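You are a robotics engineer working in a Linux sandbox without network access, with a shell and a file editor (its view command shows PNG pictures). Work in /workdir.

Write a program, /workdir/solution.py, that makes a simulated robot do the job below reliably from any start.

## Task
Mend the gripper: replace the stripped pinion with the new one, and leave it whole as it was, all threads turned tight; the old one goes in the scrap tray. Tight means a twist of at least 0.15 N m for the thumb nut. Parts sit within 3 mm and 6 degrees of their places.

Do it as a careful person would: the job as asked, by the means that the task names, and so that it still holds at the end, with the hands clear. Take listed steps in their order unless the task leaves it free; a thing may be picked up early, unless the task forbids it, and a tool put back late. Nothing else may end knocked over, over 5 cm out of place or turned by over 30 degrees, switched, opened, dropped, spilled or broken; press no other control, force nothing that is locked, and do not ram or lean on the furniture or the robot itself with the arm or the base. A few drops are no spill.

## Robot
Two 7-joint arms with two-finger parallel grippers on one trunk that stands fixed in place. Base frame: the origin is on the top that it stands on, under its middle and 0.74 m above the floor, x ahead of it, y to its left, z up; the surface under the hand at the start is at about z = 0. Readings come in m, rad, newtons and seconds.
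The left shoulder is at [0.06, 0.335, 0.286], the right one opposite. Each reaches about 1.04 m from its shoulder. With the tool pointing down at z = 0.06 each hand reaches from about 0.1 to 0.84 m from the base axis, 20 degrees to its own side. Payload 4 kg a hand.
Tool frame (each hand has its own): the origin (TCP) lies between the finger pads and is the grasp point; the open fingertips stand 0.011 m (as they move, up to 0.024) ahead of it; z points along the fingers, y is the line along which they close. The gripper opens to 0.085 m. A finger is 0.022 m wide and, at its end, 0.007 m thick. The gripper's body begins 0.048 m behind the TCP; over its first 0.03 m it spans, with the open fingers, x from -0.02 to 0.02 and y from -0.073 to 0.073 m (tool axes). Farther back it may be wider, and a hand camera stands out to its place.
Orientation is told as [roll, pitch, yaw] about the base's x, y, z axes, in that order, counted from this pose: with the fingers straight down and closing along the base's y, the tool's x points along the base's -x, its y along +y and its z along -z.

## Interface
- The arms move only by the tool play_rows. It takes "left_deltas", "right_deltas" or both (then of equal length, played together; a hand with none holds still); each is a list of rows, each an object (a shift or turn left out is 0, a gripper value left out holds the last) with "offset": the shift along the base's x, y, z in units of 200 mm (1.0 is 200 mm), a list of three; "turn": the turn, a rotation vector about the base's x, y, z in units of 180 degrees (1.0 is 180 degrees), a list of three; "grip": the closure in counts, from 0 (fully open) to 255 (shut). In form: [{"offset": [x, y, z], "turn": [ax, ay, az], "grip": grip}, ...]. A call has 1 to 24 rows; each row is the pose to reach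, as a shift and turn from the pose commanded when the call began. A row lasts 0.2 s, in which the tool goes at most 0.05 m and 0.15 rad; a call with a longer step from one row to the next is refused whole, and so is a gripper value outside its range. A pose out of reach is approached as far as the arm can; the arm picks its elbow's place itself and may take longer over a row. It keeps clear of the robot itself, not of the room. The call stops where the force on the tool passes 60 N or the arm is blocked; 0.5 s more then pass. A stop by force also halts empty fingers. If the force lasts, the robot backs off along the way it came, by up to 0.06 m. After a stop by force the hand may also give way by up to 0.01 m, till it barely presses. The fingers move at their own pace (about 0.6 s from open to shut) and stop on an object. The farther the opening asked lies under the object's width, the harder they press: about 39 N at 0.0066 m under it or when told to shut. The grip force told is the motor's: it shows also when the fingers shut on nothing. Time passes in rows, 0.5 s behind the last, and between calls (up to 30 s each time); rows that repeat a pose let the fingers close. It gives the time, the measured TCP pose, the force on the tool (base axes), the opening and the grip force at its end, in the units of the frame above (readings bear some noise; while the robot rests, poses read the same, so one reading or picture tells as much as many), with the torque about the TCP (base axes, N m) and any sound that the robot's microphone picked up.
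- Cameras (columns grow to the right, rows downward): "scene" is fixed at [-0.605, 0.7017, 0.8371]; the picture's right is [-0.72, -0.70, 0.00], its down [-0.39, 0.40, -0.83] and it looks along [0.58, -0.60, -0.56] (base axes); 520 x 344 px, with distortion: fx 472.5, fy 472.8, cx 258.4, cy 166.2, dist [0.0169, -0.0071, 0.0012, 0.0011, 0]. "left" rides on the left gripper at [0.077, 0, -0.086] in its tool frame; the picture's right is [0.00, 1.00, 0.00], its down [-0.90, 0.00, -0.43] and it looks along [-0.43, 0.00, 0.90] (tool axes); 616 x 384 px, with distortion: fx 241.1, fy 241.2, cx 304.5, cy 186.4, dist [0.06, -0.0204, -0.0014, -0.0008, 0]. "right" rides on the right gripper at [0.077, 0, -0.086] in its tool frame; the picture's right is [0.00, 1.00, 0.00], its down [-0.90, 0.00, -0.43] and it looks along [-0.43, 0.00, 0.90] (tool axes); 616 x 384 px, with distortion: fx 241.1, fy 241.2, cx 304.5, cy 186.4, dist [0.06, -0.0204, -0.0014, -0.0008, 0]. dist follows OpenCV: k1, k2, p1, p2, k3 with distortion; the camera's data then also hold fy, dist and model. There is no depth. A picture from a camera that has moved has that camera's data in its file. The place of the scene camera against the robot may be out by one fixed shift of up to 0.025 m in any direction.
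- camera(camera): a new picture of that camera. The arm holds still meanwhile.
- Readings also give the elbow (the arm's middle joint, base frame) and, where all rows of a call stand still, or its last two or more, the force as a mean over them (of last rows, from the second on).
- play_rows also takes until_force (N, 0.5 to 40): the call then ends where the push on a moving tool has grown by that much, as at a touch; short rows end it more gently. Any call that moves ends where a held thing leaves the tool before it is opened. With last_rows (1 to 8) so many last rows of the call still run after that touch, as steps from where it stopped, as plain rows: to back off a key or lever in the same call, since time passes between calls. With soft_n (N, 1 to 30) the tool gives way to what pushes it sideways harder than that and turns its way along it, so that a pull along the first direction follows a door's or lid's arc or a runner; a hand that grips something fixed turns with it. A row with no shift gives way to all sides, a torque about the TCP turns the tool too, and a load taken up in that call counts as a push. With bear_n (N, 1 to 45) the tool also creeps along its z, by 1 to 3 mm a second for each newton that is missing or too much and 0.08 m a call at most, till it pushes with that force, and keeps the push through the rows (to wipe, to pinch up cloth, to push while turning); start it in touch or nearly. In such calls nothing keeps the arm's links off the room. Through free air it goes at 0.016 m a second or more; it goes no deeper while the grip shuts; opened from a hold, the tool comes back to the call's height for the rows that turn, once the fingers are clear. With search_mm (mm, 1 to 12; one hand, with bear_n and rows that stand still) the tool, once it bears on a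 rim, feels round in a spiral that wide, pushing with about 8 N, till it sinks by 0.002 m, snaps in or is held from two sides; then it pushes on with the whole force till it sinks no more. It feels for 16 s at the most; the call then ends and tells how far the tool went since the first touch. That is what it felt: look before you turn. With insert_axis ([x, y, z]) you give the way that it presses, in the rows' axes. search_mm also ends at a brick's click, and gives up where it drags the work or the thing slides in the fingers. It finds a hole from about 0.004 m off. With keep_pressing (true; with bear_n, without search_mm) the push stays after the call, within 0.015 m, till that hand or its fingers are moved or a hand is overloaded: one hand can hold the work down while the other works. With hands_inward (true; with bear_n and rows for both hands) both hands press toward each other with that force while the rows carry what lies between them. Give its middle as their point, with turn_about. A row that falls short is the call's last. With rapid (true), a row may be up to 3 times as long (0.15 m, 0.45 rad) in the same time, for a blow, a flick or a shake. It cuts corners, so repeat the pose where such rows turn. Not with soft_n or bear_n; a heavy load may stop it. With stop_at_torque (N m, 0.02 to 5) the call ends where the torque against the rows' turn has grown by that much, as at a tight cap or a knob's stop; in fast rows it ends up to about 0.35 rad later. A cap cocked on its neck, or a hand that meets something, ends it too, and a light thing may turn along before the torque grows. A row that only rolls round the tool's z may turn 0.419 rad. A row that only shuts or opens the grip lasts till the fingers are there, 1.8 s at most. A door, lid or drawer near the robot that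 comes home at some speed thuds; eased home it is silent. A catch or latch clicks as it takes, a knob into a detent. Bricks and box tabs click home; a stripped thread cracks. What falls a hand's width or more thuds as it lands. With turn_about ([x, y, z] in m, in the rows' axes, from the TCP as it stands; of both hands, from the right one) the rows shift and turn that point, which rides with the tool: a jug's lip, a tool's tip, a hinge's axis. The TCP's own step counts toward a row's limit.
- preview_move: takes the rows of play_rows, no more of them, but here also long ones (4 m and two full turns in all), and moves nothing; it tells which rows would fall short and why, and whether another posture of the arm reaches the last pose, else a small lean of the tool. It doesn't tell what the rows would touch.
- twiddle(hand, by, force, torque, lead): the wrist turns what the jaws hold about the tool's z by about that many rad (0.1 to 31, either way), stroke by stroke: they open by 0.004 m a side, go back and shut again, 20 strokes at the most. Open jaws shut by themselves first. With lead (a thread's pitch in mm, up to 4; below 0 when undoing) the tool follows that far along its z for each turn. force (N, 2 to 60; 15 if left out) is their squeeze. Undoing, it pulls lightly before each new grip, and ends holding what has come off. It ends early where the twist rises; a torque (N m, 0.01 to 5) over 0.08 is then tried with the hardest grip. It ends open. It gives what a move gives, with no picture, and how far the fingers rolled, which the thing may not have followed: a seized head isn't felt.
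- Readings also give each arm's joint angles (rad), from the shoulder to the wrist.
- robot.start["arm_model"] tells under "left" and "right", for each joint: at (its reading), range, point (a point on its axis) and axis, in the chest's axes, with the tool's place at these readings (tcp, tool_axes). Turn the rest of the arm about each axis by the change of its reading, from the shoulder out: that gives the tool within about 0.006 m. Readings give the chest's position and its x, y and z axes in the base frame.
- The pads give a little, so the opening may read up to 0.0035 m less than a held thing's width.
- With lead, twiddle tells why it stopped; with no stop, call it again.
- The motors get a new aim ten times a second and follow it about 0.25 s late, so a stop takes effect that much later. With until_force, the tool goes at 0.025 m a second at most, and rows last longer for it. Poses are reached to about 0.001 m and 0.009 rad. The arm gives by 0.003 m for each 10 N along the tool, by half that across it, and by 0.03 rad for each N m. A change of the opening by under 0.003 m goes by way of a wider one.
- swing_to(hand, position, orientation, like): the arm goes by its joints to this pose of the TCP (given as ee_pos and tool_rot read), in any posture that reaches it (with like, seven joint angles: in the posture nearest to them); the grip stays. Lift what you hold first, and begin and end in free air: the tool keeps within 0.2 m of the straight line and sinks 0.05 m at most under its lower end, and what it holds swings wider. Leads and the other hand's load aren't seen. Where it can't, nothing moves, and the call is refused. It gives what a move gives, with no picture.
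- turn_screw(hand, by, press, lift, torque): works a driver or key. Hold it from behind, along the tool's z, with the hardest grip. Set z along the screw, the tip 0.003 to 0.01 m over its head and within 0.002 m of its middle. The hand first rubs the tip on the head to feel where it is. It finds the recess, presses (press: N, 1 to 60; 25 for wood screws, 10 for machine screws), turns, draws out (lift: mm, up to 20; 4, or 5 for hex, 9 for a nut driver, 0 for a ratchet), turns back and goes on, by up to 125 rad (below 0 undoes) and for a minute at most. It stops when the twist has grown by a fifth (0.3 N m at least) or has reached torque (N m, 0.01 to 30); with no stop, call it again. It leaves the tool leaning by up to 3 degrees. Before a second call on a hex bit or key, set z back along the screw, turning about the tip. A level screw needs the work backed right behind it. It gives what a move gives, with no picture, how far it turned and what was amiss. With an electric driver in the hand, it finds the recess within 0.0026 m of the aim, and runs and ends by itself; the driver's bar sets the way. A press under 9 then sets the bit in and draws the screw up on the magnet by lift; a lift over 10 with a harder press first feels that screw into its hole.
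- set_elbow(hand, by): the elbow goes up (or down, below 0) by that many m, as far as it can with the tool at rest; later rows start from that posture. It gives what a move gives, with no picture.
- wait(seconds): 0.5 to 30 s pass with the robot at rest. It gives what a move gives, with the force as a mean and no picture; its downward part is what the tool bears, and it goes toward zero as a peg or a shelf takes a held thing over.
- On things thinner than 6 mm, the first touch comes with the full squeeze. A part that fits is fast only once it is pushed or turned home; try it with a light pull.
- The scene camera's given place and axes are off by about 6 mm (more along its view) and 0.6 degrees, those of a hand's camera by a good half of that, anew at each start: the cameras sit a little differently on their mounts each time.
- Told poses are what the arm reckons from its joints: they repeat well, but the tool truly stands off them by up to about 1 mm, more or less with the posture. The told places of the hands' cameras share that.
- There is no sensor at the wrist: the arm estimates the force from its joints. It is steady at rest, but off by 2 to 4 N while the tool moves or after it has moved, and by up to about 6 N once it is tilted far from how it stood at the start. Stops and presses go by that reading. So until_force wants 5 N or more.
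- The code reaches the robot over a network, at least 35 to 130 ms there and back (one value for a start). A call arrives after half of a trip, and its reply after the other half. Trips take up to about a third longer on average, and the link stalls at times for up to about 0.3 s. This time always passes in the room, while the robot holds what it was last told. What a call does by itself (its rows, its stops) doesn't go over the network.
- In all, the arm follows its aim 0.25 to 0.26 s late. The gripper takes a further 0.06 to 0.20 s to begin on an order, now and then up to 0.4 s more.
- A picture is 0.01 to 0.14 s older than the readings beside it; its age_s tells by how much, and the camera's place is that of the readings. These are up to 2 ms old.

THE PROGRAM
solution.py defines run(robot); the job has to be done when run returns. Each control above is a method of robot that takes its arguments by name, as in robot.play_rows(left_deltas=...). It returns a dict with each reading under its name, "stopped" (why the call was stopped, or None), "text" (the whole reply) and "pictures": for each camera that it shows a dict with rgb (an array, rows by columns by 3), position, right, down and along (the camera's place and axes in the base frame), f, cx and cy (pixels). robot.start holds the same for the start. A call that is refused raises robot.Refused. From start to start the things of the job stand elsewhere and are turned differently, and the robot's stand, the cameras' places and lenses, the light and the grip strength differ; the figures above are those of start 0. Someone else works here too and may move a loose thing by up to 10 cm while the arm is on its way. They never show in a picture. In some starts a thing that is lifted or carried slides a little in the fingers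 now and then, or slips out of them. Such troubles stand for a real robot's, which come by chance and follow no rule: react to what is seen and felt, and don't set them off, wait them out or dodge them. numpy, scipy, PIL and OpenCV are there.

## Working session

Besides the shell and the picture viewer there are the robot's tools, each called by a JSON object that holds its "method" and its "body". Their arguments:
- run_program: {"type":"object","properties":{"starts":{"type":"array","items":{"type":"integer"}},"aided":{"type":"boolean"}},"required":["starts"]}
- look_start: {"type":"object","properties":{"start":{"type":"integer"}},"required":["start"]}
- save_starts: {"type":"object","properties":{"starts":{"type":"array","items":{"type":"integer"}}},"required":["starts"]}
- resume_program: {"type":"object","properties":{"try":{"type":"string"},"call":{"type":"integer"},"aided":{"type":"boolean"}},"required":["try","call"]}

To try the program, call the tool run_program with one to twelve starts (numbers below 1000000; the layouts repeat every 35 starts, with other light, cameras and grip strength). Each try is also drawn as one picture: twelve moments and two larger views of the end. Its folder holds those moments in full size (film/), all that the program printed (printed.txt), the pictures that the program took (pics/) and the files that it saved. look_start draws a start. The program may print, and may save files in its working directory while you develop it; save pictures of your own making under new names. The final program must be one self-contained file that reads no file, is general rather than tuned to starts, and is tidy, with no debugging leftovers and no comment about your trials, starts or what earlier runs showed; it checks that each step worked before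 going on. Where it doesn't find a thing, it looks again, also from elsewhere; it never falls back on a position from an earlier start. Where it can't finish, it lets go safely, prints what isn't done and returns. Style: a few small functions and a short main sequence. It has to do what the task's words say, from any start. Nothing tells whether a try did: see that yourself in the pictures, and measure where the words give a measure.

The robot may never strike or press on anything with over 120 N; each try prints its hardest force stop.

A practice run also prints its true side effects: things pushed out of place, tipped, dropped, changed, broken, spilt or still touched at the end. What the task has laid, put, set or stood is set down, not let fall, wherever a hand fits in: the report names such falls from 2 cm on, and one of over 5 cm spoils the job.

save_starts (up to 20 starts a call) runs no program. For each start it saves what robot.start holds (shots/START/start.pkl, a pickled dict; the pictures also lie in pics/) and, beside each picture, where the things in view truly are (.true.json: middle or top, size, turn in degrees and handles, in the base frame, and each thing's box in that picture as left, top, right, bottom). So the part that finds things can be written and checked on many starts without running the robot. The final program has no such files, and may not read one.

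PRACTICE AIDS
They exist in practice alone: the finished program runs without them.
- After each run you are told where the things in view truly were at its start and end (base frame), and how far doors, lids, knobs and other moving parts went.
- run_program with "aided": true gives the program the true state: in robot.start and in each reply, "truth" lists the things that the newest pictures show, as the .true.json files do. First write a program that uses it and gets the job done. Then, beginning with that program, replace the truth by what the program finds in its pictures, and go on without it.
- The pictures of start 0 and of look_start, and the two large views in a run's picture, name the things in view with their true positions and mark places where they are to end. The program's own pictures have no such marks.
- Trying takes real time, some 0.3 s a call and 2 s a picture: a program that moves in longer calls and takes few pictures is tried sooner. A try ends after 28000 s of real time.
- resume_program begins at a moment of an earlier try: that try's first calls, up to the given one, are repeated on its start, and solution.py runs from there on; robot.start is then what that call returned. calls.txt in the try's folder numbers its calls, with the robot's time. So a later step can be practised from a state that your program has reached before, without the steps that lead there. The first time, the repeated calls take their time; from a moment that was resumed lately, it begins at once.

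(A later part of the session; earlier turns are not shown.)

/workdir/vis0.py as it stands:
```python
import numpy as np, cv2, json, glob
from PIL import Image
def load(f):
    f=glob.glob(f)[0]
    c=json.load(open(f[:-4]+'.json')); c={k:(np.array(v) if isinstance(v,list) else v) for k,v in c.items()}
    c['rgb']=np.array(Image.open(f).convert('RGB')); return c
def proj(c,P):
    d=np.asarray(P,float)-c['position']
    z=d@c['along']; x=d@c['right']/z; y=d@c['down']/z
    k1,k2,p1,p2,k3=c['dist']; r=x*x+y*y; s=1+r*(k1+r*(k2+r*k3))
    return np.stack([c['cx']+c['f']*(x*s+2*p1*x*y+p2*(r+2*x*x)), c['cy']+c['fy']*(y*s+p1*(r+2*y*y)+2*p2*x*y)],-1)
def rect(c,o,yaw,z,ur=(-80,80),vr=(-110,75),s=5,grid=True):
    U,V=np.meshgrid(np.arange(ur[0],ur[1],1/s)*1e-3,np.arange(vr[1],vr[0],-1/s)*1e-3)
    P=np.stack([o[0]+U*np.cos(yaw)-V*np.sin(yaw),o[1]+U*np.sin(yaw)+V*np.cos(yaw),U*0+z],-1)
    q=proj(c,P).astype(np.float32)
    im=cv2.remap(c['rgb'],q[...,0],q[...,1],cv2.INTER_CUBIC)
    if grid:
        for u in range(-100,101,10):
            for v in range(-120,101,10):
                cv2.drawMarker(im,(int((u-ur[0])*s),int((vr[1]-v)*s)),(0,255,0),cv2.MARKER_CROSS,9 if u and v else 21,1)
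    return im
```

```bash
cd /workdir && cat pre.py && cat build.sh && cat t.py && cat x9.py && cat lg.sh
```

```text
import glob
exec(''.join(open(f).read() for f in sorted(glob.glob('/workdir/src/[a-y]_*.py'))))
import pickle,time,json
from PIL import Image
from mont import mont
from vis0 import load
np.set_printoptions(precision=2,suppress=True,linewidth=220)
def rot(rpy): return Rotation.from_euler('xyz', rpy).as_matrix() @ TOOL_DOWN
def draw(v,rgb,pts,box=None,s=3,gamma=.7):
    im=cv2.resize((255*(rgb/255.)**gamma).astype(np.uint8),None,fx=s,fy=s,interpolation=cv2.INTER_CUBIC)
    for p in v.pixels(pts): cv2.circle(im,tuple(((p+.5)*s-.5).round().astype(int)),1,(0,255,0),-1)
    if box is not None:
        x0,y0,x1,y1=[max(0,int(b*s)) for b in box]; im=im[y0:y1,x0:x1]
    return im
from scipy.ndimage import map_coordinates
def offsets(v,img,P,N,rng=3.0):
    """sub-pixel edge positions: returns (pixel found, pixel normal, strength); tangent taken from N's perpendicular is supplied by caller"""
    q=v.pixels(P); n=N
    t=np.arange(-rng,rng+.01,.1)
    S=q[:,None]+t[None,:,None]*n[:,None]
    g=cv2.GaussianBlur(img,(0,0),.7)
    val=map_coordinates(g,[S[...,1],S[...,0]],order=3,mode='nearest')
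    d=-np.gradient(val,.1,axis=1); k=d.argmax(1)
    return q+t[k][:,None]*n,d.max(1)*((k>0)&(k<len(t)-1))
from data import survey,SURV
NOM=Pose(np.array([.0768,0,-.0862]),np.column_stack([Y,unit(np.array([-.9025,0,-.4307])),unit(np.array([-.4307,0,.9025]))]))
def calibrated(s):
    L,T=survey(s); V=[]
    for h in ('left','right'):
        vs=[View(p) for n,p in L if n==h]
        m=View([p for n,p in L if n==h][0]); m.rgb=np.mean([v.rgb for v in vs],0); m.camera=NOM
        P,q=fit([m], [('dark',pads(.0852))],upright((0,0,0)),(.009,.009,.012,0,0,0),(3,1.5))
        P,q=fit([m], [('dark',pads(.0852))],P,(.001,.001,.001,0,0,.015),(1.4,.8))
        for v in vs:
            v.camera=v.told@NOM.inverse()@P.inverse()@NOM
            v.open[(np.arange(384)[:,None]>225)&(np.abs(np.arange(616)-305)>45)]=0; v.open[355:]=0
        V+=vs
    return V+[View(p,.01) for n,p in L if n=='scene'],T
def tpose(t): return upright([*(t.get('centre') or t.get('top'))[:2],0],np.radians(t['yaw']))
def saved_room(s):
    room=Room(); room.free,L,room.wall,P=pickle.load(open(f'pics/room{s}.pkl','rb')); room.leaflet=Pose(*L); room.places={k:Pose(*v) for k,v in P.items()}
    return room
def shots(run):
    out=[]
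    for d in sorted(glob.glob(f'runs/{run}*/D.pkl')):
        D=pickle.load(open(d,'rb'))
        for s in D['shots']: s['run']=d.split('/')[1]; s['D']=D; out.append(s)
    return out
def view_of(s):
    v=View(s['pic']); v.camera=Pose(*s['camera']); v.tool=Pose(*s['tool']); v.open=np.unpackbits(s['open']).reshape(384,616).astype(np.float32); return v
def room_of(s):
    r=Room(); D=s['D']; r.free=np.unpackbits(D['free'])[:450*350].reshape(450,350)>0; r.leaflet=D['leaflet'] and Pose(*D['leaflet']); r.wall=D['wall']; r.places={k:Pose(*v) for k,v in s['places'].items()}; return r
TN={'cover':'window cover','old pinion':'stripped pinion','new pinion':'new pinion','first thumb nut':'thumb nut','second thumb nut':'thumb nut','gripper':'gripper body','scrap tray':'scrap tray'}
def true_of(s,name,near):
    c=[t for t in s['truth'] or [] if t['name']==TN[name] and 'centre' in t]
    return min(c,key=lambda t:length(np.array(t['centre'][:2])-near[:2])) if c else None
def crop(v,s,pose,outlines,half=45,sc=4,text='',gamma=.7):
    pts=np.vstack([pose.at(silhouette(v,o,pose)) for _,o in outlines]) if outlines else np.zeros((0,3))
    c=v.pixels(pose.at((0,0,.01))); c=np.clip(c,(half,half),(616-half,384-half)).round()
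    im=draw(v,s['pic']['rgb'],pts,(c[0]-half,c[1]-half,c[0]+half,c[1]+half),sc,gamma).copy()
    for i,l in enumerate(text.split('\n')): cv2.putText(im,l,(3,14+14*i),0,0.45,(255,255,0),1)
    return im
def show(ims,n=4): Image.fromarray(mont(ims,n)).save('pics/a.png')
#!/bin/bash
cd /workdir
if [ "$1" = final ]; then cat src/[a-y]_*.py | grep -v '^ *note(' > solution.py; else cat src/[a-z]_*.py > solution.py; fi
python3 -m py_compile solution.py && python3 -m pyflakes solution.py 2>/dev/null; wc -l solution.py
from pre import *
res = []
lid = Outline(COVER.fine[0][1].upper + COVER.seat, COVER.fine[0][1].upper + COVER.seat, COVER.fine[0][1].normal)
for run in ('049', '047', '040', '034', '031'):
    for s in shots(run):
        if s['step'].startswith('take off the') and 'nut' in s['step'] and s['held'] and (run != '049' or s['n'] == 112):
            v = view_of(s); was = Pose(*s['places']['gripper'])
            res.append([fit([v], o, was.shifted(h * Z), on_table(0.006, 0.2))[1] for o in (GRIPPER.rough, GRIPPER.fine) for h in (0, 0.012, -0.012)]
                       + [1000 * fit([v], GRIPPER.rough, was.shifted(h * Z), (0.008, 0.008, 0.012, 0, 0, 0.25))[0].p[2] for h in (0.006, -0.006)])
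res = np.array(res); print(len(res)); print(res[0]); print(res.min(0)); print(res.max(0)); print(np.sort(res[:, 0] - res[:, 1])[:5], np.sort(res[:, 0] - res[:, 2])[:5])

_w2 = wrench; _skip = [1]
def wrench(arm, nut, tool, angle, **k):
    if angle < 0 and _skip and _skip.pop(): return
    return _w2(arm, nut, tool, angle, **k)
_l2 = loosen
def loosen(bench, nut):
    _l2(bench, nut); bench.raised[nut.name] += 2
del STEPS[3:]
#!/bin/bash
# lg.sh run start from-pattern nlines width
f=$(ls -d runs/$1*_start$2)/log.txt
sed -n "/$3/,\$p" $f | grep -v ' pic ' | sed -E "s/'stopped': //; s/stopped in row [0-9]+ \((left|right) hand\): the force on the tool changed.*/FORCE/; s/ \(1 is at the shoulder\)//g; s/; another posture of the arm reaches the last pose/ AP/; s/play_ //; s/, /,/g; s/0\././g" | awk '/preview short/{n++; if(n>1) next} !/preview short/{n=0} {print}' | { if [ "${4:0:1}" = "-" ]; then tail -n ${4:1}; else head -n ${4:-30}; fi; } | cut -c1-${5:-200}
```

```bash
cd /workdir && cat src/a_base.py src/b_shapes.py src/c_vision.py
```

```text
"""Replace the stripped pinion of a small rack-and-pinion gripper with the new one.

The job is the list STEPS at the end of the file. Every step looks before it acts and checks its
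result; after a setback the hands are emptied, fallen parts are stood up, and the step begins again.

Lengths are in metres and angles in radians, in the robot's base frame unless said otherwise.
"""
import copy
from collections import namedtuple
from contextlib import suppress
from itertools import chain, islice

import cv2
import numpy as np
from scipy.spatial.transform import Rotation

X, Y, Z = np.eye(3)
TOOL_DOWN = np.diag([-1.0, 1.0, -1.0])


class Setback(Exception):
    """A step did not work out."""


class Unreachable(Setback):
    """An arm found no way to a pose."""


class Pose(namedtuple("Pose", "p R")):
    """A place p and the matrix R whose columns are the axes."""

    def __matmul__(self, other):
        return Pose(self.at(other.p), self.R @ other.R)

    def at(self, local):
        return self.p + np.asarray(local) @ self.R.T

    def inverse(self):
        return Pose(-self.p @ self.R, self.R.T)

    def shifted(self, by):
        return Pose(self.p + by, self.R)

    def turned(self, by):
        return Pose(self.p, spin(by) @ self.R)

    def nudged(self, step):
        return self.shifted(step[:3]).turned(step[3:])

    def grounded(self):
        return upright(self.p * (1, 1, 0), self.yaw)

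    def towards(self, other, share):
        return self.nudged(share * self.step_to(other))

    def step_to(self, other):
        return np.r_[other.p - self.p, Rotation.from_matrix(other.R @ self.R.T).as_rotvec()]

    @property
    def yaw(self):
        return np.arctan2(self.R[1, 0] - self.R[0, 1], self.R[0, 0] + self.R[1, 1])

    @property
    def tilt(self):
        return np.arctan2(length(self.R[:2, 2]), self.R[2, 2])


def spin(vector):
    return Rotation.from_rotvec(vector).as_matrix()


def upright(p, yaw=0.0):
    return Pose(np.array(p, float), spin(yaw * Z))


def length(vectors):
    return np.linalg.norm(vectors, axis=-1)


def unit(vectors):
    return vectors / (length(vectors)[..., None] + 1e-12)


def wrapped(angle, period=2 * np.pi):
    return (angle + period / 2) % period - period / 2


def cost_of(option):
    return option[0]


def fingertip(opening):
    """How far the fingertips stand ahead of the TCP."""
    return np.sqrt(0.0571 ** 2 - (opening / 2 - 0.0049) ** 2) - 0.0333


# ------------------------------------------------------------------ outlines of the things

# Points along an outline: on the upper and the lower rim of its wall, with the wall's normal.
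Outline = namedtuple("Outline", "upper lower normal")


def joined(*outlines):
    return Outline(*map(np.concatenate, zip(*outlines)))


def wall(corners, low, high, gap=2.5):
    """The outline along corners (mm), which run anticlockwise round the material."""
    pieces = []
    for a, b in zip(corners, corners[1:]):
        a, b = np.r_[a, 0.0], np.r_[b, 0.0]
        count = max(1, round(length(b - a) / gap))
        points = a + (np.arange(count)[:, None] + 0.5) / count * (b - a)
        normals = np.tile(unit(np.cross(b - a, Z)), (count, 1))
        pieces.append(Outline((points + high * Z) / 1000, (points + low * Z) / 1000, normals))
    return joined(*pieces)


def box(x, y, low, high, gap=2.5):
    return wall([(-x, -y), (x, -y), (x, y), (-x, y), (-x, -y)], low, high, gap)


def ring(radius, low, high, count=36):
    """The outline of a cylinder (mm); that of a hole if the radius is negative."""
    angles = np.arange(count) * 2 * np.pi / count
    normals = np.c_[np.cos(angles), np.sin(angles), np.zeros(count)]
    return Outline((radius * normals + high * Z) / 1000, (radius * normals + low * Z) / 1000, normals)


def solid(*outlines):
    """The corners of the convex pieces that have these outlines."""
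    return [np.vstack([outline.upper, outline.lower]) for outline in outlines]


def teeth():
    flanks = []
    for k in range(12):
        corners = np.array([(13.5, -2.0), (17.3, -0.7), (17.3, 0.7), (13.5, 2.0)])
        flanks.append(wall(list(corners @ spin(k * np.pi / 6 * Z)[:2, :2].T), 10, 10, gap=2))
    return joined(*flanks)


def pads(opening):
    """The edges of the finger pads that the hand's camera sees against the background."""
    tip, near, far, pieces = fingertip(opening) + 0.0006, 0.0087, -0.0107, []
    for side in (-1, 1):
        inner, outer = side * opening / 2, side * (opening / 2 + 0.0082)
        for a, b, normal, count in (
                ((near, inner + side * 0.0025, tip), (near, outer - side * 0.001, tip), Z, 14),
                ((near - 0.004, inner, tip), (far + 0.004, inner, tip), -side * Y, 14),
                ((far, inner, tip - 0.004), (far, inner, tip - 0.033), -side * Y, 24),
                ((near, outer, tip - 0.001), (near, outer, tip - 0.006), side * Y, 8)):
            points = np.linspace(a, b, count)
            pieces.append(Outline(points, points, np.tile(normal, (count, 1))))
    return joined(*pieces)


# The gripper's frame lies on the table under the axle; its racks slide along x and point to -y.
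BODY = joined(wall([(-70.2, 25), (-70.2, -50.15), (-58, -50.15)], 0, 20),
              wall([(58, -50.15), (70.2, -50.15), (70.2, 25)], 0, 20),
              wall([(70.2, 26), (70.2, 34.25), (28, 34.25)], 0, 31.3),
              wall([(-28, 34.25), (-70.2, 34.25), (-70.2, 26)], 0, 31.3))
LONG_RACK = wall([(-55, 25), (-55, -48), (-27, -48), (-27, -97), (-17, -97), (-17, -38), (-44.5, -38),
                  (-44.5, 18)], 20, 30, gap=4)
SHORT_RACK = wall([(44.5, -26), (44.5, -38), (17, -38), (17, -97), (27, -97), (27, -48), (55, -48),
                   (55, -18)], 20, 30, gap=4)
TRAY_FLOOR = 0.004

# A part is gripped across `width`, with the fingertips `tips` over its underside and opened to
# `opening` beforehand; it fits in a box of half-lengths size[0], size[1] and of height size[2].
Grip = namedtuple("Grip", "width tips opening size")
# A thing shows as a patch of `colour` of radius `patch` about its point `heart`, lies within
# `radius`, looks the same after a turn by `period`, and has a rough and a fine set of outlines.
# A part also has a grip, a seat in the gripper, and convex pieces that make up its solid.
Thing = namedtuple("Thing", "name colour heart patch radius period rough fine grip seat solid", defaults=[None] * 3)
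GRIPPER = Thing("gripper", "red", (0, -0.035, 0.03), 0.06, 0.1, 2 * np.pi,
                [("red", joined(LONG_RACK, SHORT_RACK)), ("pale", BODY)], [("neutral", BODY)])
TRAY = Thing("scrap tray", "yellow", (0, 0, 0.015), 0.045, 0.085, np.pi,
             [("yellow", box(64, 49, 0, 30, gap=6))], [("yellow", box(64, 49, 0, 30, gap=6))])
COVER = Thing("cover", "teal", (0, 0, 0.009), 0.022, 0.05, np.pi,
              [("teal", box(43, 23, 0, 9))], [("teal", box(43, 23, 0, 9, gap=1.5))],
              Grip(0.0456, 0.0022, 0.062, (0.043, 0.023, 0.009)), (0, 0, 0.031), solid(box(43, 23, 0, 9, gap=6)))
NUTS = [Thing(name, "dark", (0, 0, 0.008), 0.011, 0.017, 0.0, [("dark", ring(12, 0, 14))],
              [("dim", ring(11.7, 14, 14)), ("lit", ring(-2.4, 14, 14, 24))],
              Grip(0.0238, 0.006, 0.042, (0.012, 0.012, 0.014)), (x, 0, 0.04),
              solid(ring(11.5, 4, 14, 16), ring(6, 0, 4, 8)))
        for name, x in (("first thumb nut", -0.027), ("second thumb nut", 0.027))]
OLD_PINION, NEW_PINION = (
    Thing(name, colour, (0, 0, 0.012), 0.014, 0.022, period, [(colour, ring(15, 2, 14))],
          [("pale", rim), ("lit", ring(-2.9, 24, 24))],
          Grip(0.0181, 0.012, 0.04, (0.0175, 0.0175, 0.024)), (0, 0, 0.02),
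          solid(ring(15.5, 0, 10, 16), ring(8.7, 10, 24, 12)))
    for name, colour, period, rim in (("old pinion", "tan", 0.0, ring(8.9, 24, 24)),
                                      ("new pinion", "pale", np.pi / 6, teeth())))
BY_THE_TEETH = Grip(0.0322, 0.005, 0.046, (0.0175, 0.0175, 0.024))
PARTS = {part.name: part for part in (COVER, *NUTS, OLD_PINION, NEW_PINION)}


# ------------------------------------------------------------------ pictures

# Colours once a picture is balanced on the table's blue, and the mixes of red, green and blue
# in which each kind of thing stands out from what lies round it.
COLOURS = {"table": (0.42, 0.655, 0.945), "pale": (1.0, 1.0, 1.0), "red": (0.95, 0.3, 0.23),
           "teal": (0.45, 0.66, 0.8), "yellow": (1.1, 0.88, 0.16), "tan": (0.75, 0.6, 0.33)}
MIXES = {"pale": (1.8, 0, -0.8), "red": (1.3, -1.3, 0), "teal": (0, 9.0, -6.24), "yellow": (0, 1, -1),
         "tan": (1.2, 0, -1.2), "dark": (-0.6, -0.6, -0.6)}
LOG_MIXES = {"dim": (0, 0, -0.6), "lit": (0.6, 0, 0), "neutral": (0.8, 0, -0.6)}
# The strength from which a patch of colour is worth a thought, and from which it is plainly a part.
FAINT, PLAIN = 0.08, {"pale": 0.78, "dark": 0.55, "teal": 0.55, "tan": 0.6}


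class View:
    """A picture with its camera, whose pose may be in `doubt` by so many metres."""

    def __init__(self, picture, doubt=0.0):
        axes = np.column_stack([picture[k] for k in ("right", "down", "along")])
        self.told = Pose(np.array(picture["position"], float), Rotation.from_matrix(axes).as_matrix())
        self.camera, self.doubt = self.told, doubt
        self.focal = np.array([picture["f"], picture["fy"]])
        self.centre = np.array([picture["cx"], picture["cy"]])
        self.dist = picture["dist"]
        rgb = np.asarray(picture["rgb"], np.float32)
        blue = rgb[(rgb[..., 2] > 1.5 * rgb[..., 0] + 10) & (rgb[..., 2] > 1.2 * rgb[..., 1])]
        table = np.median(blue, axis=0) if len(blue) > 1500 else np.array([77, 119, 168])
        self.rgb = (rgb * COLOURS["table"] / table).astype(np.float32)
        self.open = np.ones(rgb.shape[:2], np.float32)
        self.labels = self._labels()

    def _labels(self):
        rgb = cv2.GaussianBlur(self.rgb, (0, 0), 0.8)
        total = rgb.sum(2, keepdims=True) + 1e-3
        apart = [length(rgb / total - np.array(c) / sum(c)) for c in COLOURS.values()]
        return np.where(total[..., 0] < 0.7, len(COLOURS), np.argmin(apart, axis=0))

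    def mask(self, colour):
        return (self.labels == [*COLOURS, "dark"].index(colour)).astype(np.float32)

    def mix(self, colour):
        if colour in LOG_MIXES:
            return np.log(self.rgb + 0.04) @ np.float32(LOG_MIXES[colour])
        return self.rgb @ np.float32(MIXES[colour])

    def pixels(self, points):
        local = (points - self.camera.p) @ self.camera.R
        flat = np.clip(local[..., :2] / np.maximum(local[..., 2:], 1e-3), -1.6, 1.6)
        x, y = flat[..., 0], flat[..., 1]
        k1, k2, p1, p2, k3 = self.dist
        r = x * x + y * y
        scale = 1 + r * (k1 + r * (k2 + r * k3))
        bent = np.stack([x * scale + 2 * p1 * x * y + p2 * (r + 2 * x * x),
                         y * scale + 2 * p2 * x * y + p1 * (r + 2 * y * y)], -1)
        return self.centre + self.focal * bent

    def read(self, image, points):
        """The image's values where a two-dimensional array of points shows."""
        return cv2.remap(image, self.pixels(points).astype(np.float32), None, cv2.INTER_LINEAR)

    def hide(self, points):
        """Leave out the part of the picture that a convex body with these corners covers."""
        cv2.fillConvexPoly(self.open, cv2.convexHull(np.int32(self.pixels(points).round())), 0)

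    def pixel_size(self, point):
        return length(point - self.camera.p) / self.focal[0]


def silhouette(view, outline, pose):
    """Of each wall the rim that bounds the thing in this view."""
    facing = np.sum((pose.inverse().at(view.camera.p) - outline.upper) * outline.normal, axis=1) > 0
    return np.where(facing[:, None], outline.lower, outline.upper)


def edge_steps(view, image, outline, pose, reach):
    """A function that gives, for steps away from the pose, how the image drops across each edge."""
    points, normals = silhouette(view, outline, pose) @ pose.R.T, outline.normal @ pose.R.T
    shown = view.read(view.open, (pose.p + points)[None])[0] > 0.99
    points, normals = points[shown], normals[shown] * reach
    image = cv2.GaussianBlur(image, (0, 0), max(0.7, 0.5 * reach / view.pixel_size(pose.p)))

    def drops(steps):
        if len(points) == 0:
            return np.zeros((len(steps), 0))
        turns, places = spin(steps[:, 3:]).transpose(0, 2, 1), pose.p + steps[:, None, :3]
        inner, outer = (view.read(image, places + (points + side * normals) @ turns) for side in (-1, 1))
        return inner - outer
    return drops


def climb(score, spread, first=160, count=160, rounds=9):
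    """The step of highest score, by drawing ever closer samples round the best ones."""
    random = np.random.default_rng(0)
    tries = random.uniform(-1, 1, (first, len(spread))) * spread
    mean = tries[np.argmax(score(tries))]
    scatter = np.diag(spread) * (20 / first) ** (1 / np.count_nonzero(spread))
    for _ in range(rounds):
        tries = mean + random.standard_normal((count, len(scatter))) @ scatter
        best = tries[np.argsort(-score(tries))[:count // 8]]
        mean, scatter = best.mean(0), (best - mean) / np.sqrt(len(best))
    return mean


def fit(views, outlines, pose, spread, reaches=(2.5, 1.4, 0.8)):
    """Pull coloured outlines onto the edges in the pictures.

    `spread` bounds the shifts and turns to try, and `reaches` are in pixels. Gives the pose and
    the share of the outlines that found an edge.
    """
    spread, first = np.array(spread, float), 2500
    lever = np.mean(length(joined(*[outline for _, outline in outlines]).upper[:, :2]))
    for reach in np.array(reaches) * views[0].pixel_size(pose.p):
        edges = [edge_steps(view, view.mix(colour), outline, pose, reach)
                 for view in views for colour, outline in outlines]

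        def drops(steps):
            return np.hstack([edge(steps) for edge in edges])
        step = climb(lambda steps: drops(steps).sum(1), spread, first)
        pose = pose.nudged(step)
        spread, first = np.minimum(spread, reach / np.repeat([1, lever], 3)), 160
    found = drops(step[None])[0] > 0.12
    return pose, found.sum() / max(len(found), 0.3 * len(views) * sum(len(o.upper) for _, o in outlines))


def on_table(shift, turn):
    """The spread of poses of a thing that stands on the table."""
    return (shift, shift, 0, 0, 0, turn)


CELL = 0.004
GROUND = np.dstack([*np.meshgrid(np.arange(-0.5, 0.9, CELL), np.arange(-0.9, 0.9, CELL)), np.zeros((450, 350))])


def from_above(view, colour, height=0.0):
    """Where a level plane shows the colour, cell by cell."""
    return view.read(view.mask(colour) * view.open, GROUND + height * Z)


def average(image, inner, outer):
    """The mean of a map over a ring round each cell."""
    span = np.arange(-int(outer / CELL), int(outer / CELL) + 1) * CELL
    away = np.hypot(*np.meshgrid(span, span))
    kernel = ((away >= inner) & (away <= outer)).astype(np.float32)
    return cv2.filter2D(image, -1, kernel / kernel.sum())


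def patches(view, thing, allowed, least, most=3):
    """The places that look most like the thing, with their strength."""
    colour, table = (from_above(view, c, thing.heart[2]) for c in (thing.colour, "table"))
    rim = thing.radius + 0.003, thing.radius + 0.015
    heat = (average(colour, 0, thing.patch) - average(colour, *rim)) * (0.2 + average(table, *rim)) * allowed
    for _ in range(most):
        place, strength = GROUND.reshape(-1, 3)[heat.argmax()], heat.max()
        if strength < least:
            return
        yield place, strength
        heat[length(GROUND - place) < thing.radius] = 0


def sightings(views, thing, allowed, least=FAINT):
    """Poses at which the pictures show the thing, the most convincing first."""
    found = []
    for view in views:
        for place, strength in patches(view, thing, allowed, least):
            turns = np.arange(0, thing.period, 0.8) if thing.period > 1 else [0.0]
            starts = [upright(place, yaw) @ upright((0, -thing.heart[1], 0)) for yaw in turns]
            spread = on_table(0.4 * thing.patch, 0.45 * (thing.period > 1))
            reach = max(1.5, 0.003 / view.pixel_size(place))
            pose, share = max((fit([view], thing.rough, start, spread, (reach,)) for start in starts),
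                              key=lambda result: result[1])
            if share > 0.6:
                found.append((share * strength / (view.pixel_size(place) + view.doubt), pose))
    support = [sum(w for w, other in found if length(other.p - pose.p) < 0.035) + weight for weight, pose in found]
    return [found[k][1] for k in np.argsort(support)[::-1]]


def top_shows(view, thing, pose):
    """How much of the top of a part at this pose has the part's colour in the picture."""
    points = pose.at(ring(360 * thing.grip.width, 0, 1000 * thing.grip.size[2]).upper)[None]
    shown = view.read(view.open, points)
    return np.sum(shown * view.read(view.mask(thing.colour), points)) / max(shown.sum(), 9)


def pin_down(view, thing, pose):
    """The exact pose of a thing that stands about there, or None if the picture does not show it."""
    turn = min(thing.period / 2, 0.1 if thing.period > 1 else 1)
    pose, share = fit([view], thing.fine, pose, on_table(0.005, turn))
    if share > 0.7 and (not thing.grip or top_shows(view, thing, pose) > 0.4):
        return pose
    return None


def least_turned(thing, pose, was):
    """Of the poses in which the thing looks the same, the one nearest to how it was."""
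    turn = was.yaw - pose.yaw
    return Pose(pose.p, pose.R @ spin((turn - wrapped(turn, thing.period) if thing.period else turn) * Z))


def spot(view, thing, guess, allowed):
    """The thing's pose in a close picture, where it was thought to be or not far from there."""
    pose = pin_down(view, thing, guess)
    if pose is None:
        others = sightings([view], thing, allowed * (length(GROUND - guess.p) < 0.2))
        pose = next(filter(None, (pin_down(view, thing, other) for other in others)), None)
    return pose and least_turned(thing, pose, guess)


def triangulate(views, thing, allowed):
    """The point about which the pictures show most of a part's colour, and least farther out."""
    heights = np.arange(0.006, 0.06, 0.004)
    shown = [np.mean([from_above(view, thing.colour, height) for view in views], axis=0) for height in heights]
    heat = [average(image, 0, thing.patch) - average(image, thing.radius, thing.radius + 0.012) for image in shown]
    level, *cell = np.unravel_index(np.argmax(np.array(heat) * allowed), np.shape(heat))
    return GROUND[tuple(cell)] + heights[level] * Z


def boss_shows(view, pose):
    """Whether the wall of a nut's boss shows on top of it, as a dark crescent."""
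    pose, share = fit([view], NUTS[0].fine[:1], pose, on_table(0.004, 0))
    ways = spin(np.linspace(-0.8, 0.8, 9)[:, None] * Z) @ unit((view.camera.p - pose.p) * (1, 1, 0))
    arcs = pose.p + np.arange(0.0035, 0.0092, 0.0005)[:, None, None] * ways + 0.016 * Z
    light = view.read(view.mix("lit"), arcs).mean(1)
    return share > 0.7 and np.max(np.minimum(light[:-6], light[6:]) - light[3:-3]) > 0.08


def standing(views, thing, places):
    """The pose of a round part that stands flat near one of the places, at whatever height; else None."""
    outlines = thing.fine[:1] if thing in NUTS else OLD_PINION.fine
    pose, share = max((fit(views, outlines, upright(place - thing.heart), (0.012, 0.012, 0.016, 0, 0, 0))
                       for place in places), key=lambda result: result[1])
    if share < 0.75:
        return None
    if thing in NUTS and any(boss_shows(view, pose) for view in views):
        return pose @ Pose(0.018 * Z, TOOL_DOWN)
    return pose


def overlap(view, thing, place):
    """A function that gives how much a part's silhouette shares with its colour round a place, and their mean area."""
    half = int(1.4 * thing.radius / view.pixel_size(place))
    window, size = np.c_[np.eye(2), half - view.pixels(place).round()], (2 * half, 2 * half)
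    colour = cv2.morphologyEx(view.mask(thing.colour), cv2.MORPH_OPEN, np.ones((3, 3)))
    shown, patch = (cv2.warpAffine(view.open * image, window, size) for image in (1, colour))

    def areas(middles, turns):
        drawn = np.zeros((len(middles), *size), np.uint8)
        for piece in thing.solid:
            points = (piece - thing.grip.size[2] / 2 * Z) @ turns.transpose(0, 2, 1)
            for canvas, pixels in zip(drawn, view.pixels(middles[:, None] + points) + window[:, 2]):
                cv2.fillConvexPoly(canvas, cv2.convexHull(np.int32(16 * pixels)), 1, shift=4)
        area = np.maximum(np.tensordot(drawn, shown), 0.7 * drawn.sum((1, 2)))
        return np.tensordot(drawn, patch), (area + patch.sum()) / 2
    return areas


def lying(views, thing, place):
    """The pose of a part that lies askew near the place, by its silhouettes; None if they do not match."""
    overlaps = [overlap(view, thing, place) for view in views]

    def settle(start, spread, count):
        def score(steps):
            common, mean = np.sum([o(start.p + steps[:, :3], spin(steps[:, 3:]) @ start.R) for o in overlaps], axis=0)
            nearly_upright = (spin(steps[:, 3:]) @ start.R)[:, 2, 2] > 0.82
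            return common / (mean + 30) - nearly_upright * (thing is not COVER)
        step = climb(score, spread * np.repeat([0.008, 0.5], 3), count, count, 7)
        return score(step[None])[0], start.nudged(step)

    starts = [Pose(place, spin(yaw * Z) @ spin(tilt * Y)) for yaw in np.arange(7) * 0.9
              for tilt in ([0.0] if thing is COVER else [0.8, 1.6, 2.5])]
    rough = sorted((settle(start, 1, 64) for start in starts), key=cost_of)[-3:]
    match, middle = max((settle(start, 0.4, 160) for _, start in rough), key=cost_of)
    note(None, f"lying {match:.2f}")
    return middle.shifted(-thing.grip.size[2] / 2 * middle.R[:, 2]) if match > 0.7 else None
```

```bash
cd /workdir && cat src/f_arm.py src/h_bench.py
```

```text
# ------------------------------------------------------------------ moving an arm

HIGH = 0.37        # the TCP's height for swings, over everything on the table
EASY = 0.9         # a strain up to which a pose needs no second thought
HOPELESS = 10      # a strain from which a pose is not even tried


def backed(tool, by):
    return tool.shifted(-by * tool.R[:, 2])


def corners_of(x, y, z):
    return np.array([(a, b, c) for a in x for b in y for c in z])


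class Arm:
    """One arm with its gripper and camera."""

    def __init__(self, robot, hand, room):
        self.robot, self.hand, self.room, self.reply = robot, hand, room, robot.start
        self.pose = self.measured()
        self.held, self.trail = None, []
        self.mounts, self.lens, self.view = [], None, None

    def reading(self, name):
        return self.reply[f"{self.hand}_{name}"]

    def measured(self):
        turn = Rotation.from_euler("xyz", self.reading("tool_rot")).as_matrix()
        return Pose(np.array(self.reading("ee_pos")), turn @ TOOL_DOWN)

    @property
    def opening(self):
        return self.reading("gripper_width")

    @property
    def joints(self):
        return np.array(self.reading("joint angles"))

    @property
    def wound(self):
        """The wrist's twist, which may be over half a turn."""
        joint = -SIDES[self.hand] * self.joints[6]
        return joint + wrapped(twist(self.hand, self.pose) - joint)

    def call(self, control, aim=None, **arguments):
        """Run a control and keep track of the commanded pose. Gives the reason of a stop, if any."""
        try:
            self.reply = getattr(self.robot, control)(**arguments)
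        except self.robot.Refused as refusal:
            raise Unreachable(f"{control} was refused: {refusal}")
        stop = self.reply["stopped"] or next((key for key in self.reply if "out of reach" in key), "")
        self.pose = self.measured()
        if aim and not stop and length(aim.p - self.pose.p) < 0.002:
            self.pose = aim.towards(self.pose, 0.25)
        return stop

    def rows(self, tools):
        steps = [self.pose.step_to(tool) for tool in tools]
        return [{"offset": list(step[:3] / 0.2), "turn": list(step[3:] / np.pi)} for step in steps]

    def play(self, tools, closure=None, **options):
        rows = [row if closure is None else dict(row, grip=closure) for row in self.rows(tools)]
        stop = self.call("play_rows", tools[-1], **{f"{self.hand}_deltas": rows}, **options)
        self.check_hold()
        return stop

    def check_hold(self):
        if self.held and self.opening < self.held.thing.grip.width - 0.005:
            hold, self.held = self.held, None
            self.room.astray[hold.thing.name] = (self.pose @ hold.tool.inverse()).grounded()
            raise Setback(f"the {hold.thing.name} slipped out of the fingers")

    def move(self, *corners, pace=0.04, turn_pace=0.13, slack=0.0):
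        """Go by these poses; the arm's reach may leave it `slack` short of the last."""
        tools = [tool for start, end in zip((self.pose, *corners), corners)
                 for tool in between(start, end, pace, turn_pace)]
        for first in range(0, len(tools), 24):
            stop = self.play(tools[first:first + 24])
            if stop and not ("out of reach" in stop and length(self.pose.p - tools[-1].p) < slack):
                raise Setback(f"the {self.hand} arm was stopped: {stop}")

    def feel(self, goal, force=6):
        """Go to the goal slowly, or until the tool meets something. Gives the distance left."""
        way = unit(goal.p - self.pose.p)
        self.play(between(self.pose, goal, 0.005, 0.1)[:24], until_force=force)
        return (goal.p - self.pose.p) @ way

    def roll_to(self, tool):
        """Spin the wrist on the spot to the heading of a pose nearby, and go there.

        It turns slowly enough for the last joint alone; a faster turn would swing the elbow down.
        """
        angle = twist(self.hand, tool) - self.wound
        self.move(*[self.pose.turned(share * angle * Z) for share in (1 / 3, 2 / 3, 1)], turn_pace=0.2)
        self.move(tool)

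    def open(self, width):
        self.held = None
        self.play([self.pose], closure=int(np.clip(round(255 * (1 - width / 0.085)), 0, 255)))

    def shuts_on(self, thing):
        self.play([self.pose], closure=255)
        return abs(self.opening - thing.grip.width) < 0.003

    def shut_on(self, thing):
        if not self.shuts_on(thing):
            raise Setback(f"the fingers missed the {thing.name}")

    def grasp(self, hold):
        self.shut_on(hold.thing)
        self.held = hold

    def reaches(self, corners):
        reply = self.robot.preview_move(**{f"{self.hand}_deltas": self.rows(corners)})
        return not any("would fall short" in key for key in reply)

    def routes(self, goal):
        """Ways to the goal that do not wind the wrist past its end, the short ones first."""
        ends = np.array([(*tool.p, np.arcsin(tool.R[2, 0]), twist(self.hand, tool)) for tool in (self.pose, goal)])
        ends[0, 4] = self.wound
        if np.ptp(ends[:, 4]) < 2.2:
            yield [goal]
        ends[:, 2] = ends[:, 2].max()
        shifts = corners_of(*[(0, -0.06, 0.06, -0.13, 0.13)] * 2, (0, 0.06, 0.14))
        for shift in sorted(shifts, key=lambda shift: length(shift * (1, 1, 3))):
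            for share in 1.0, 0.3:
                yield [facing_out(self.hand, via[:3] + shift, via[3]).turned(share * via[4] * Z)
                       for via in np.linspace(*ends, 4)[1:3]] + [goal]

    def go_low(self, goal):
        """Go to a pose without rising much, if there is such a way. Tells whether there was."""
        limit = max(EASY, strain(self.room, self.hand, self.pose, goal) + 0.3)
        clear = (route for route in self.routes(goal)
                 if path_strain(self.room, self.hand, [self.pose, *route], limit) <= limit)
        route = next(filter(self.reaches, islice(clear, 6)), None)
        if route:
            self.trail = [*route[::-1], self.pose]
            self.move(*route, pace=0.03 if self.held else 0.04)
        return bool(route)

    def retreat(self):
        """Go back by the way the arm came, if it can. Tells whether it did."""
        trail, self.trail = self.trail, []
        if trail and self.reaches(trail):
            self.move(*trail)
            return True
        return False

    def duck_out(self):
        """Retreat if there is no room overhead. Tells whether it did."""
        above = self.pose.shifted((HIGH - self.pose.p[2]) * Z)
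        return path_strain(self.room, self.hand, [self.pose, above]) > EASY and self.retreat()

    def travel(self, goal):
        """Go to a pose clear of the table: low and direct if that leaves the wrist unflipped, else over the top."""
        if strain(self.room, self.hand, goal) > HOPELESS:
            self.room.refused.append((self.hand, goal))
            raise Unreachable(f"the {self.hand} arm has no room at {goal.p.round(2)}")
        arrived = self.pose.p[2] < HIGH - 0.03 and (self.go_low(goal) or self.duck_out() and self.go_low(goal))
        if arrived and abs(self.joints[4]) < 2.4:
            return
        self.room.refused.append((self.hand, goal))
        self.swing(self.perch(goal), best_posture(self.room, self.hand, goal)[1])
        if not self.reaches([goal]):
            raise Unreachable(f"the {self.hand} arm cannot reach {goal.p.round(2)}")
        self.room.refused.pop()
        self.move(goal)

    def perch(self, tool):
        """A high pose with a clear straight way to this one."""
        best, least = None, np.inf
        for shift in corners_of(*[(0, -0.08, 0.08, -0.17, 0.17)] * 2, [max(0, HIGH - tool.p[2])]):
            for high in (tool.shifted(shift), pointing_down(tool.p + shift, heading(tool))):
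                extra = 2 * length(shift[:2])
                cost = extra + strain(self.room, self.hand, high)
                cost += path_strain(self.room, self.hand, [tool, high], least - cost)
                if cost < least:
                    best, least = high, cost
        return best

    def swing(self, goal, near=None):
        """Go to a high pose: from here, else from where the arm came, else from higher up."""
        self.duck_out()
        for _ in range(3):
            with suppress(Unreachable):
                return self.rise_and_swing(goal, near)
            if not self.retreat() and self.pose.p[2] < HIGH + 0.1:
                self.move(self.pose.shifted(0.06 * Z), slack=0.07)
        self.rise_and_swing(goal, near)

    def rise_and_swing(self, goal, near):
        """Rise, then swing to a high pose, in an easy posture that is not far from `near`."""
        if self.pose.p[2] < HIGH - 0.01:
            self.move(self.perch(self.pose), slack=0.05)
        joints = postures(self.hand, goal)
        if joints is None:
            raise Unreachable(f"the {self.hand} arm cannot reach {goal.p.round(2)}")
        bias = SWIVELS ** 2 if near is None else np.sum((joints - near)[:, [0, 2]] ** 2, axis=1)
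        end = joints[np.argmin(strains(self.room, self.hand, joints) + 0.2 * bias)]
        for via in joint_way(self.room, self.hand, self.joints, end)[1][:-1]:
            self.swing_to(tool_at(self.hand, via), via)
        self.swing_to(goal, end)

    def swing_to(self, goal, like):
        angles = Rotation.from_matrix(goal.R @ TOOL_DOWN).as_euler("xyz")
        stop = self.call("swing_to", goal, hand=self.hand, position=list(goal.p), orientation=list(angles),
                         like=list(like))
        self.trail = []
        self.check_hold()
        if stop:
            raise Setback(f"the {self.hand} arm was stopped: {stop}")

    def look(self):
        self.view = view = View(self.robot.camera(camera=self.hand)["pictures"][self.hand])
        self.mounts.append(self.measured().inverse() @ view.told)
        view.open[350:] = 0
        self.correct(view)
        return view

    def correct(self, view):
        """Put the camera where the fingers show it to be, and leave the hand out of the picture."""
        if self.lens is None:
            return
        first = self.mounts[0]
        mount = first.nudged(np.mean([first.step_to(mount) for mount in self.mounts], axis=0))
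        view.tool = view.told @ mount.inverse()
        view.camera = view.tool @ self.lens
        half, tip = self.opening / 2, fingertip(self.opening)
        for side in (-1, 1):
            pad = corners_of((-0.013, 0.011), side * (half + np.array([-0.001, 0.01])), (tip + 0.002, tip - 0.04))
            links = corners_of((-0.02, 0.02), side * (half + np.array([0, 0.035])), (tip - 0.04, -0.065))
            view.hide(view.tool.at(pad))
            view.hide(view.tool.at(np.vstack([links, [(0.005, side * (half + 0.013), tip)]])))
        if self.held:
            x, y, z = np.array(self.held.thing.grip.size) + 0.002
            view.hide((view.tool @ self.held.tool.inverse()).at(corners_of((-x, x), (-y, y), (-0.002, z))))

    def calibrate(self, views):
        """Find where the camera sits on the hand from pictures of its open fingers."""
        blend = copy.copy(views[0])
        blend.rgb, blend.camera = np.mean([view.rgb for view in views], axis=0), self.mounts[0]
        blend.open = np.ones_like(blend.open)
        outline = [("dark", pads(self.opening))]
        seen, _ = fit([blend], outline, upright((0, 0, 0)), (0.009, 0.009, 0.012, 0, 0, 0), (3, 1.5))
        seen, share = fit([blend], outline, seen, (0.001, 0.001, 0.001, 0, 0, 0.015), (1.4, 0.8))
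        self.lens = seen.inverse() @ self.mounts[0] if share > 0.4 else self.mounts[0]
        for view in views:
            self.correct(view)


# ------------------------------------------------------------------ finding and moving things

class Bench:
    """The two arms, and what they know of the things on the table."""

    def __init__(self, robot):
        self.robot, self.room = robot, Room()
        self.places = self.room.places
        self.arms = {hand: Arm(robot, hand, self.room) for hand in SIDES}
        self.fitted = {part.name for part in (*NUTS, COVER, OLD_PINION)}
        self.raised = {nut.name: 0.0 for nut in NUTS}      # how many turns each nut stands over its seat
        self.parked, self.blanks = set(), []
        self.fitter = self.end = None

    def use(self, hand):
        """That arm, with the other one out of its way."""
        for other in self.arms.values():
            if other.hand != hand and other.hand not in self.parked:
                other.swing(rest_pose(self.room, other.hand, other.joints))
                self.parked.add(other.hand)
        self.parked.discard(hand)
        return self.arms[hand]

    def scene(self):
        return View(self.robot.camera(camera="scene")["pictures"]["scene"], doubt=0.01)

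    def survey(self):
        """Look over the table with every camera, and choose the hand that works on the gripper."""
        arms = sorted(self.arms.values(), key=lambda arm: SIDES[arm.hand] * arm.pose.p[1])
        views = {arm: [arm.look()] for arm in arms}
        fixed = [self.scene()]
        for arm in arms:
            arm.move(arm.pose.shifted(max(HIGH - arm.pose.p[2], 0) * Z), slack=0.15)
        for x, y, z, tilt in (0.30, 0.19, 0.40, 0.0), (0.14, 0.17, 0.42, -0.15):
            for arm in arms:
                arm.swing(pointing_down((x, SIDES[arm.hand] * y, z), np.pi, tilt))
                views[arm].append(arm.look())
        for arm in arms:
            arm.calibrate(views[arm])
        self.parked.clear()
        views = sum(views.values(), fixed + [self.scene()])
        for thing in GRIPPER, TRAY, NEW_PINION:
            self.find(thing, chain([views], self.look_round()))
            self.room.learn(views)
        _, self.end, self.fitter = min((*stance(self.room, hand), hand) for hand in SIDES)

    def look_round(self):
        """Ever new pictures, from all round."""
        for direction in -0.9, -1.7, 0.0, -2.5, 0.9:
            for hand in SIDES:
                if strain(self.room, hand, outward(hand, direction, 0.22)) < 2 * EASY:
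                    with suppress(Unreachable):
                        self.use(hand).swing(outward(hand, direction, 0.22))
                    yield [self.arms[hand].look(), self.scene()]

    def look_over(self, place):
        """Pictures from round a place: near ones, then wide ones."""
        for height in 0.125, 0.28:
            _, hand, tools = min(viewpoints(self.room, place + height * Z),
                                 key=lambda way: way[0] + (way[1] in self.parked))
            arm, views = self.use(hand), []
            with suppress(Unreachable):
                for tool in tools:
                    (arm.roll_to if views else arm.travel)(tool)
                    views.append(arm.look())
            yield views or [arm.look()]

    def find(self, thing, looks, cells=True):
        """Locate the thing in the first of these sets of pictures to show it plainly, or else in them all."""
        def rounds(seen=()):
            for views in looks:
                self.room.learn(views)
                seen = *seen, *views
                yield views, PLAIN.get(thing.colour, FAINT)
            yield seen, FAINT

        misses = sum(length(GROUND - place) < 0.03 for name, place in self.blanks if name == thing.name)
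        for views, least in rounds():
            for pose in sightings(views, thing, cells & (misses < 2) & self.room.possible(thing), least):
                self.places[thing.name] = pose
                return
        raise Setback(f"the {thing.name} was not found")

    def search(self, thing, was):
        """Look for a thing that has left its place, nearby at first."""
        self.find(thing, chain(self.look_over(was.p), self.look_round()), length(GROUND - was.p) < 0.35)
        self.places[thing.name] = least_turned(thing, self.places[thing.name], was)

    def sight(self, arm, thing):
        """Note where the hand's camera shows the thing now. Gives how far that is from where it was."""
        view, was = arm.look(), self.places[thing.name]
        pose = spot(view, thing, was, self.room.possible(thing))
        if pose is None:
            self.blanks.append((thing.name, was.p))
            self.search(thing, was)
            return np.inf
        self.places[thing.name] = pose
        self.room.learn([view])
        return length(pose.p - was.p)

    def inspect(self):
        """Bring the working hand over the gripper and see exactly how that stands."""
        for _ in range(5):
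            arm = self.use(self.fitter)
            arm.travel(look_pose(self.places[GRIPPER.name], self.end))
            if self.sight(arm, GRIPPER) < 0.012:
                return arm
        raise Setback("the gripper could not be made out")

    def hover(self, arm, tool, height):
        """Go over a pose on the gripper and make sure that this still stands where it was seen."""
        arm.travel(tool.shifted(height * Z))
        view, was = arm.look(), self.places[GRIPPER.name]
        pose = pin_down(view, GRIPPER, was)
        if pose is None or length(pose.p - was.p) > 0.0045 or abs(wrapped(pose.yaw - was.yaw)) > 0.04:
            raise Setback("the gripper is not where it was")

    def approach(self, thing, goals, **limits):
        """Bring a hand close to a part on the table, in a way that suits one of the goals."""
        for _ in range(6):
            pose = self.places[thing.name]
            plan = best_plan(plans(self.room, thing, site_of(thing, pose), goals, **limits), pose)
            if plan.cost > HOPELESS:
                self.blanks += 2 * [(thing.name, pose.p)]
                self.search(thing, upright(self.places[GRIPPER.name].p, pose.yaw))
                continue
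            arm, turn = self.use(plan.hand), pose.inverse() @ plan.source

            def tool():
                return self.places[thing.name] @ turn @ plan.hold.tool
            arm.open(thing.grip.opening)
            arm.travel(backed(tool(), 0.08))
            if self.sight(arm, thing) < 0.025:
                arm.move(backed(tool(), 0.045))
                if self.sight(arm, thing) < 0.005:
                    return arm, plan, tool()
                self.withdraw(arm)
        raise Setback(f"the {thing.name} could not be made out")

    def fetch(self, thing, goals, **limits):
        """Pick a part up from the table. Gives the arm that holds it and the pose to put it in."""
        arm, plan, tool = self.approach(thing, goals, **limits)
        self.pick(arm, plan.hold, tool)
        return arm, plan.goal

    def pick(self, arm, hold, tool):
        arm.move(backed(tool, 0.03))
        if arm.feel(tool) > 0.003:
            raise Setback(f"something is in the way of the {hold.thing.name}")
        arm.grasp(hold)
        self.lift(arm)

    def lift(self, arm):
        self.places.pop(arm.held.thing.name, None)
        self.fitted.discard(arm.held.thing.name)
        height = (arm.pose @ arm.held.tool.inverse()).p[2]
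        arm.move(arm.pose.shifted(max(CARRY - height, 0) * Z), pace=0.006 if height > 0.01 else 0.02)

    def set_down(self, arm, pose):
        thing, tool = arm.held.thing, pose @ arm.held.tool
        arm.travel(tool.shifted((CARRY - pose.p[2]) * Z))
        arm.move(tool.shifted(0.03 * Z))
        if arm.feel(tool.shifted(-0.02 * Z)) > 0.028:
            self.room.free &= length(GROUND - pose.p) > thing.radius
            raise Setback(f"something is in the way of the {thing.name}")
        self.places[thing.name] = pose
        self.let_go(arm, thing.grip.width + 0.012)

    def put_aside(self, arm, goals=None):
        """Set the held part down at the easiest of some places, by default on the table nearby."""
        def cost(option):
            step = arm.pose.step_to(option[1] @ arm.held.tool)
            return option[0] + 4 * length(step[:3]) + 0.05 * length(step[3:])

        goals = goals or resting_places(self.room, arm.held.thing, arm.hand)
        self.set_down(arm, min((ease(self.room, goal, [(arm.hand, arm.held)])[0] for goal in goals), key=cost)[1])

    def let_go(self, arm, opening):
        arm.open(opening)
        self.withdraw(arm)

    def withdraw(self, arm):
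        """Draw the hand back from the work, or straight up where there is no room behind it."""
        if arm.pose.p[2] < 0.1:
            goal = backed(arm.pose, min(0.11 - arm.pose.p[2], 0.06))
            arm.move(goal, pace=0.02, slack=0.07)
            if arm.pose.p[2] < goal.p[2] - 0.01:
                arm.move(arm.pose.shifted(0.05 * Z), pace=0.02, slack=0.06)

    def tidy(self):
        """After a setback: empty the hands, take them off the work, and find what has gone astray."""
        self.blanks.clear()
        for arm in self.arms.values():
            if arm.held:
                self.lift(arm)
                self.put_aside(arm)
            elif arm.pose.p[2] < 0.1:
                self.let_go(arm, arm.opening + 0.008)
        for name, was in list(self.room.astray.items()):
            self.recover(PARTS[name], was)

    def recover(self, thing, was):
        """Find a part that has fallen, and see to it that it stands upright on the table."""
        for _ in range(8):
            pose = self.locate(thing, was.p)
            if pose is None:
                self.search(thing, was)
                pose = self.places.pop(thing.name)
            elif length((pose.p - was.p)[:2]) < 0.03:
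                clear = self.room.clutter_gaps(pose.grounded().at(np.vstack(thing.solid)), None).min() > 0.004
                if clear and pose.tilt < 0.3 and pose.p[2] < 0.008:
                    self.places[thing.name] = least_turned(thing, pose.grounded(), was)
                    del self.room.astray[thing.name]
                    return
                pose = self.rescue(thing, least_turned(thing, pose, was))
            self.room.astray[thing.name] = was = least_turned(thing, pose.grounded(), was)
        raise Setback(f"the {thing.name} does not come to stand upright")

    def locate(self, thing, place):
        """The pose of a part that lies near a place, any way up; None if it does not show."""
        self.places.pop(thing.name, None)
        allowed = (length(GROUND - place) < 0.25) & (np.minimum.reduce(self.room.gaps(GROUND + 0.015 * Z)) > 0.008)
        on_top = self.places[GRIPPER.name].at(corners_of(*[np.linspace(-0.06, 0.06, 6)] * 2, [0.04]))
        for views in self.look_over(place):
            pose = thing is NEW_PINION and standing(views, thing, on_top)
            for body in self.lookalikes(thing):
                for view in views:
                    view.hide(body)
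            middle = triangulate(views, thing, allowed)
            pose = pose or thing is not COVER and standing(views, thing, [middle]) or lying(views, thing, middle)
            if pose and self.room.bears(thing, pose):
                return pose
        return None

    def lookalikes(self, thing):
        """The corners of the bodies that have the part's colour: the gripper's housing, or the other nut."""
        if thing is NEW_PINION:
            for low, high in BLOCKS[GRIPPER.name]:
                yield self.places[GRIPPER.name].at(np.maximum(corners_of(*zip(low - 0.002, high)), (-1, -1, 0)))
        for twin in NUTS if thing in NUTS else ():
            pose = seat_of(self.room, twin).pose if twin.name in self.fitted else self.places.get(twin.name)
            if pose:
                yield pose.at(*solid(ring(15, 0, 20)))

    def rescue(self, thing, pose):
        """Take a part as it lies and set it down on the table, as upright as may be. Gives its new place."""
        plan = rescue_plan(self.room, thing, pose)
        if thing is COVER and stuck(self.room, pose, plan):
            return self.push(pose)
        hand, tool, hold = plan
        note(None, f"rescue {hand} tilt {hold.tilt:.2f} w {hold.thing.grip.width} x {hold.tool.p[0]:.3f} lean {np.pi - tool.tilt:.2f} snag {snag(self.room, hold.thing, tool):.4f}")
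        arm, opening = self.use(hand), hold.thing.grip.width + 2 * PLAY
        arm.open(opening)
        try:
            arm.travel(backed(tool, 0.03).shifted(0.05 * Z))
        except Unreachable:
            return pose
        arm.move(backed(tool, 0.03))
        if arm.feel(tool) > 0.001:
            arm.move(backed(arm.pose, 0.001))
        if not arm.shuts_on(hold.thing):
            self.room.refused.append((hand, tool))
            self.let_go(arm, opening)
            return pose
        arm.held = righted(hold)
        arm.move(arm.pose.shifted((CARRY + 0.015 - pose.p[2] / 2) * Z), pace=0.008)
        self.put_aside(arm)
        return self.places[thing.name]

    def push(self, pose):
        """Push the cover along the table with the shut fingers. Gives its new place."""
        hand, tool, shift = push_plan(self.room, pose)
        note(None, f"rescue push {hand} {shift.round(3)}")
        arm = self.use(hand)
        arm.open(0)
        arm.travel(tool.shifted(0.06 * Z))
        if arm.feel(tool) < 0.002:
            arm.feel(tool.shifted(shift), force=9)
            arm.move(arm.pose.shifted(-0.005 * unit(shift)))
        self.withdraw(arm)
        return pose.shifted(arm.pose.p - tool.p)
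```

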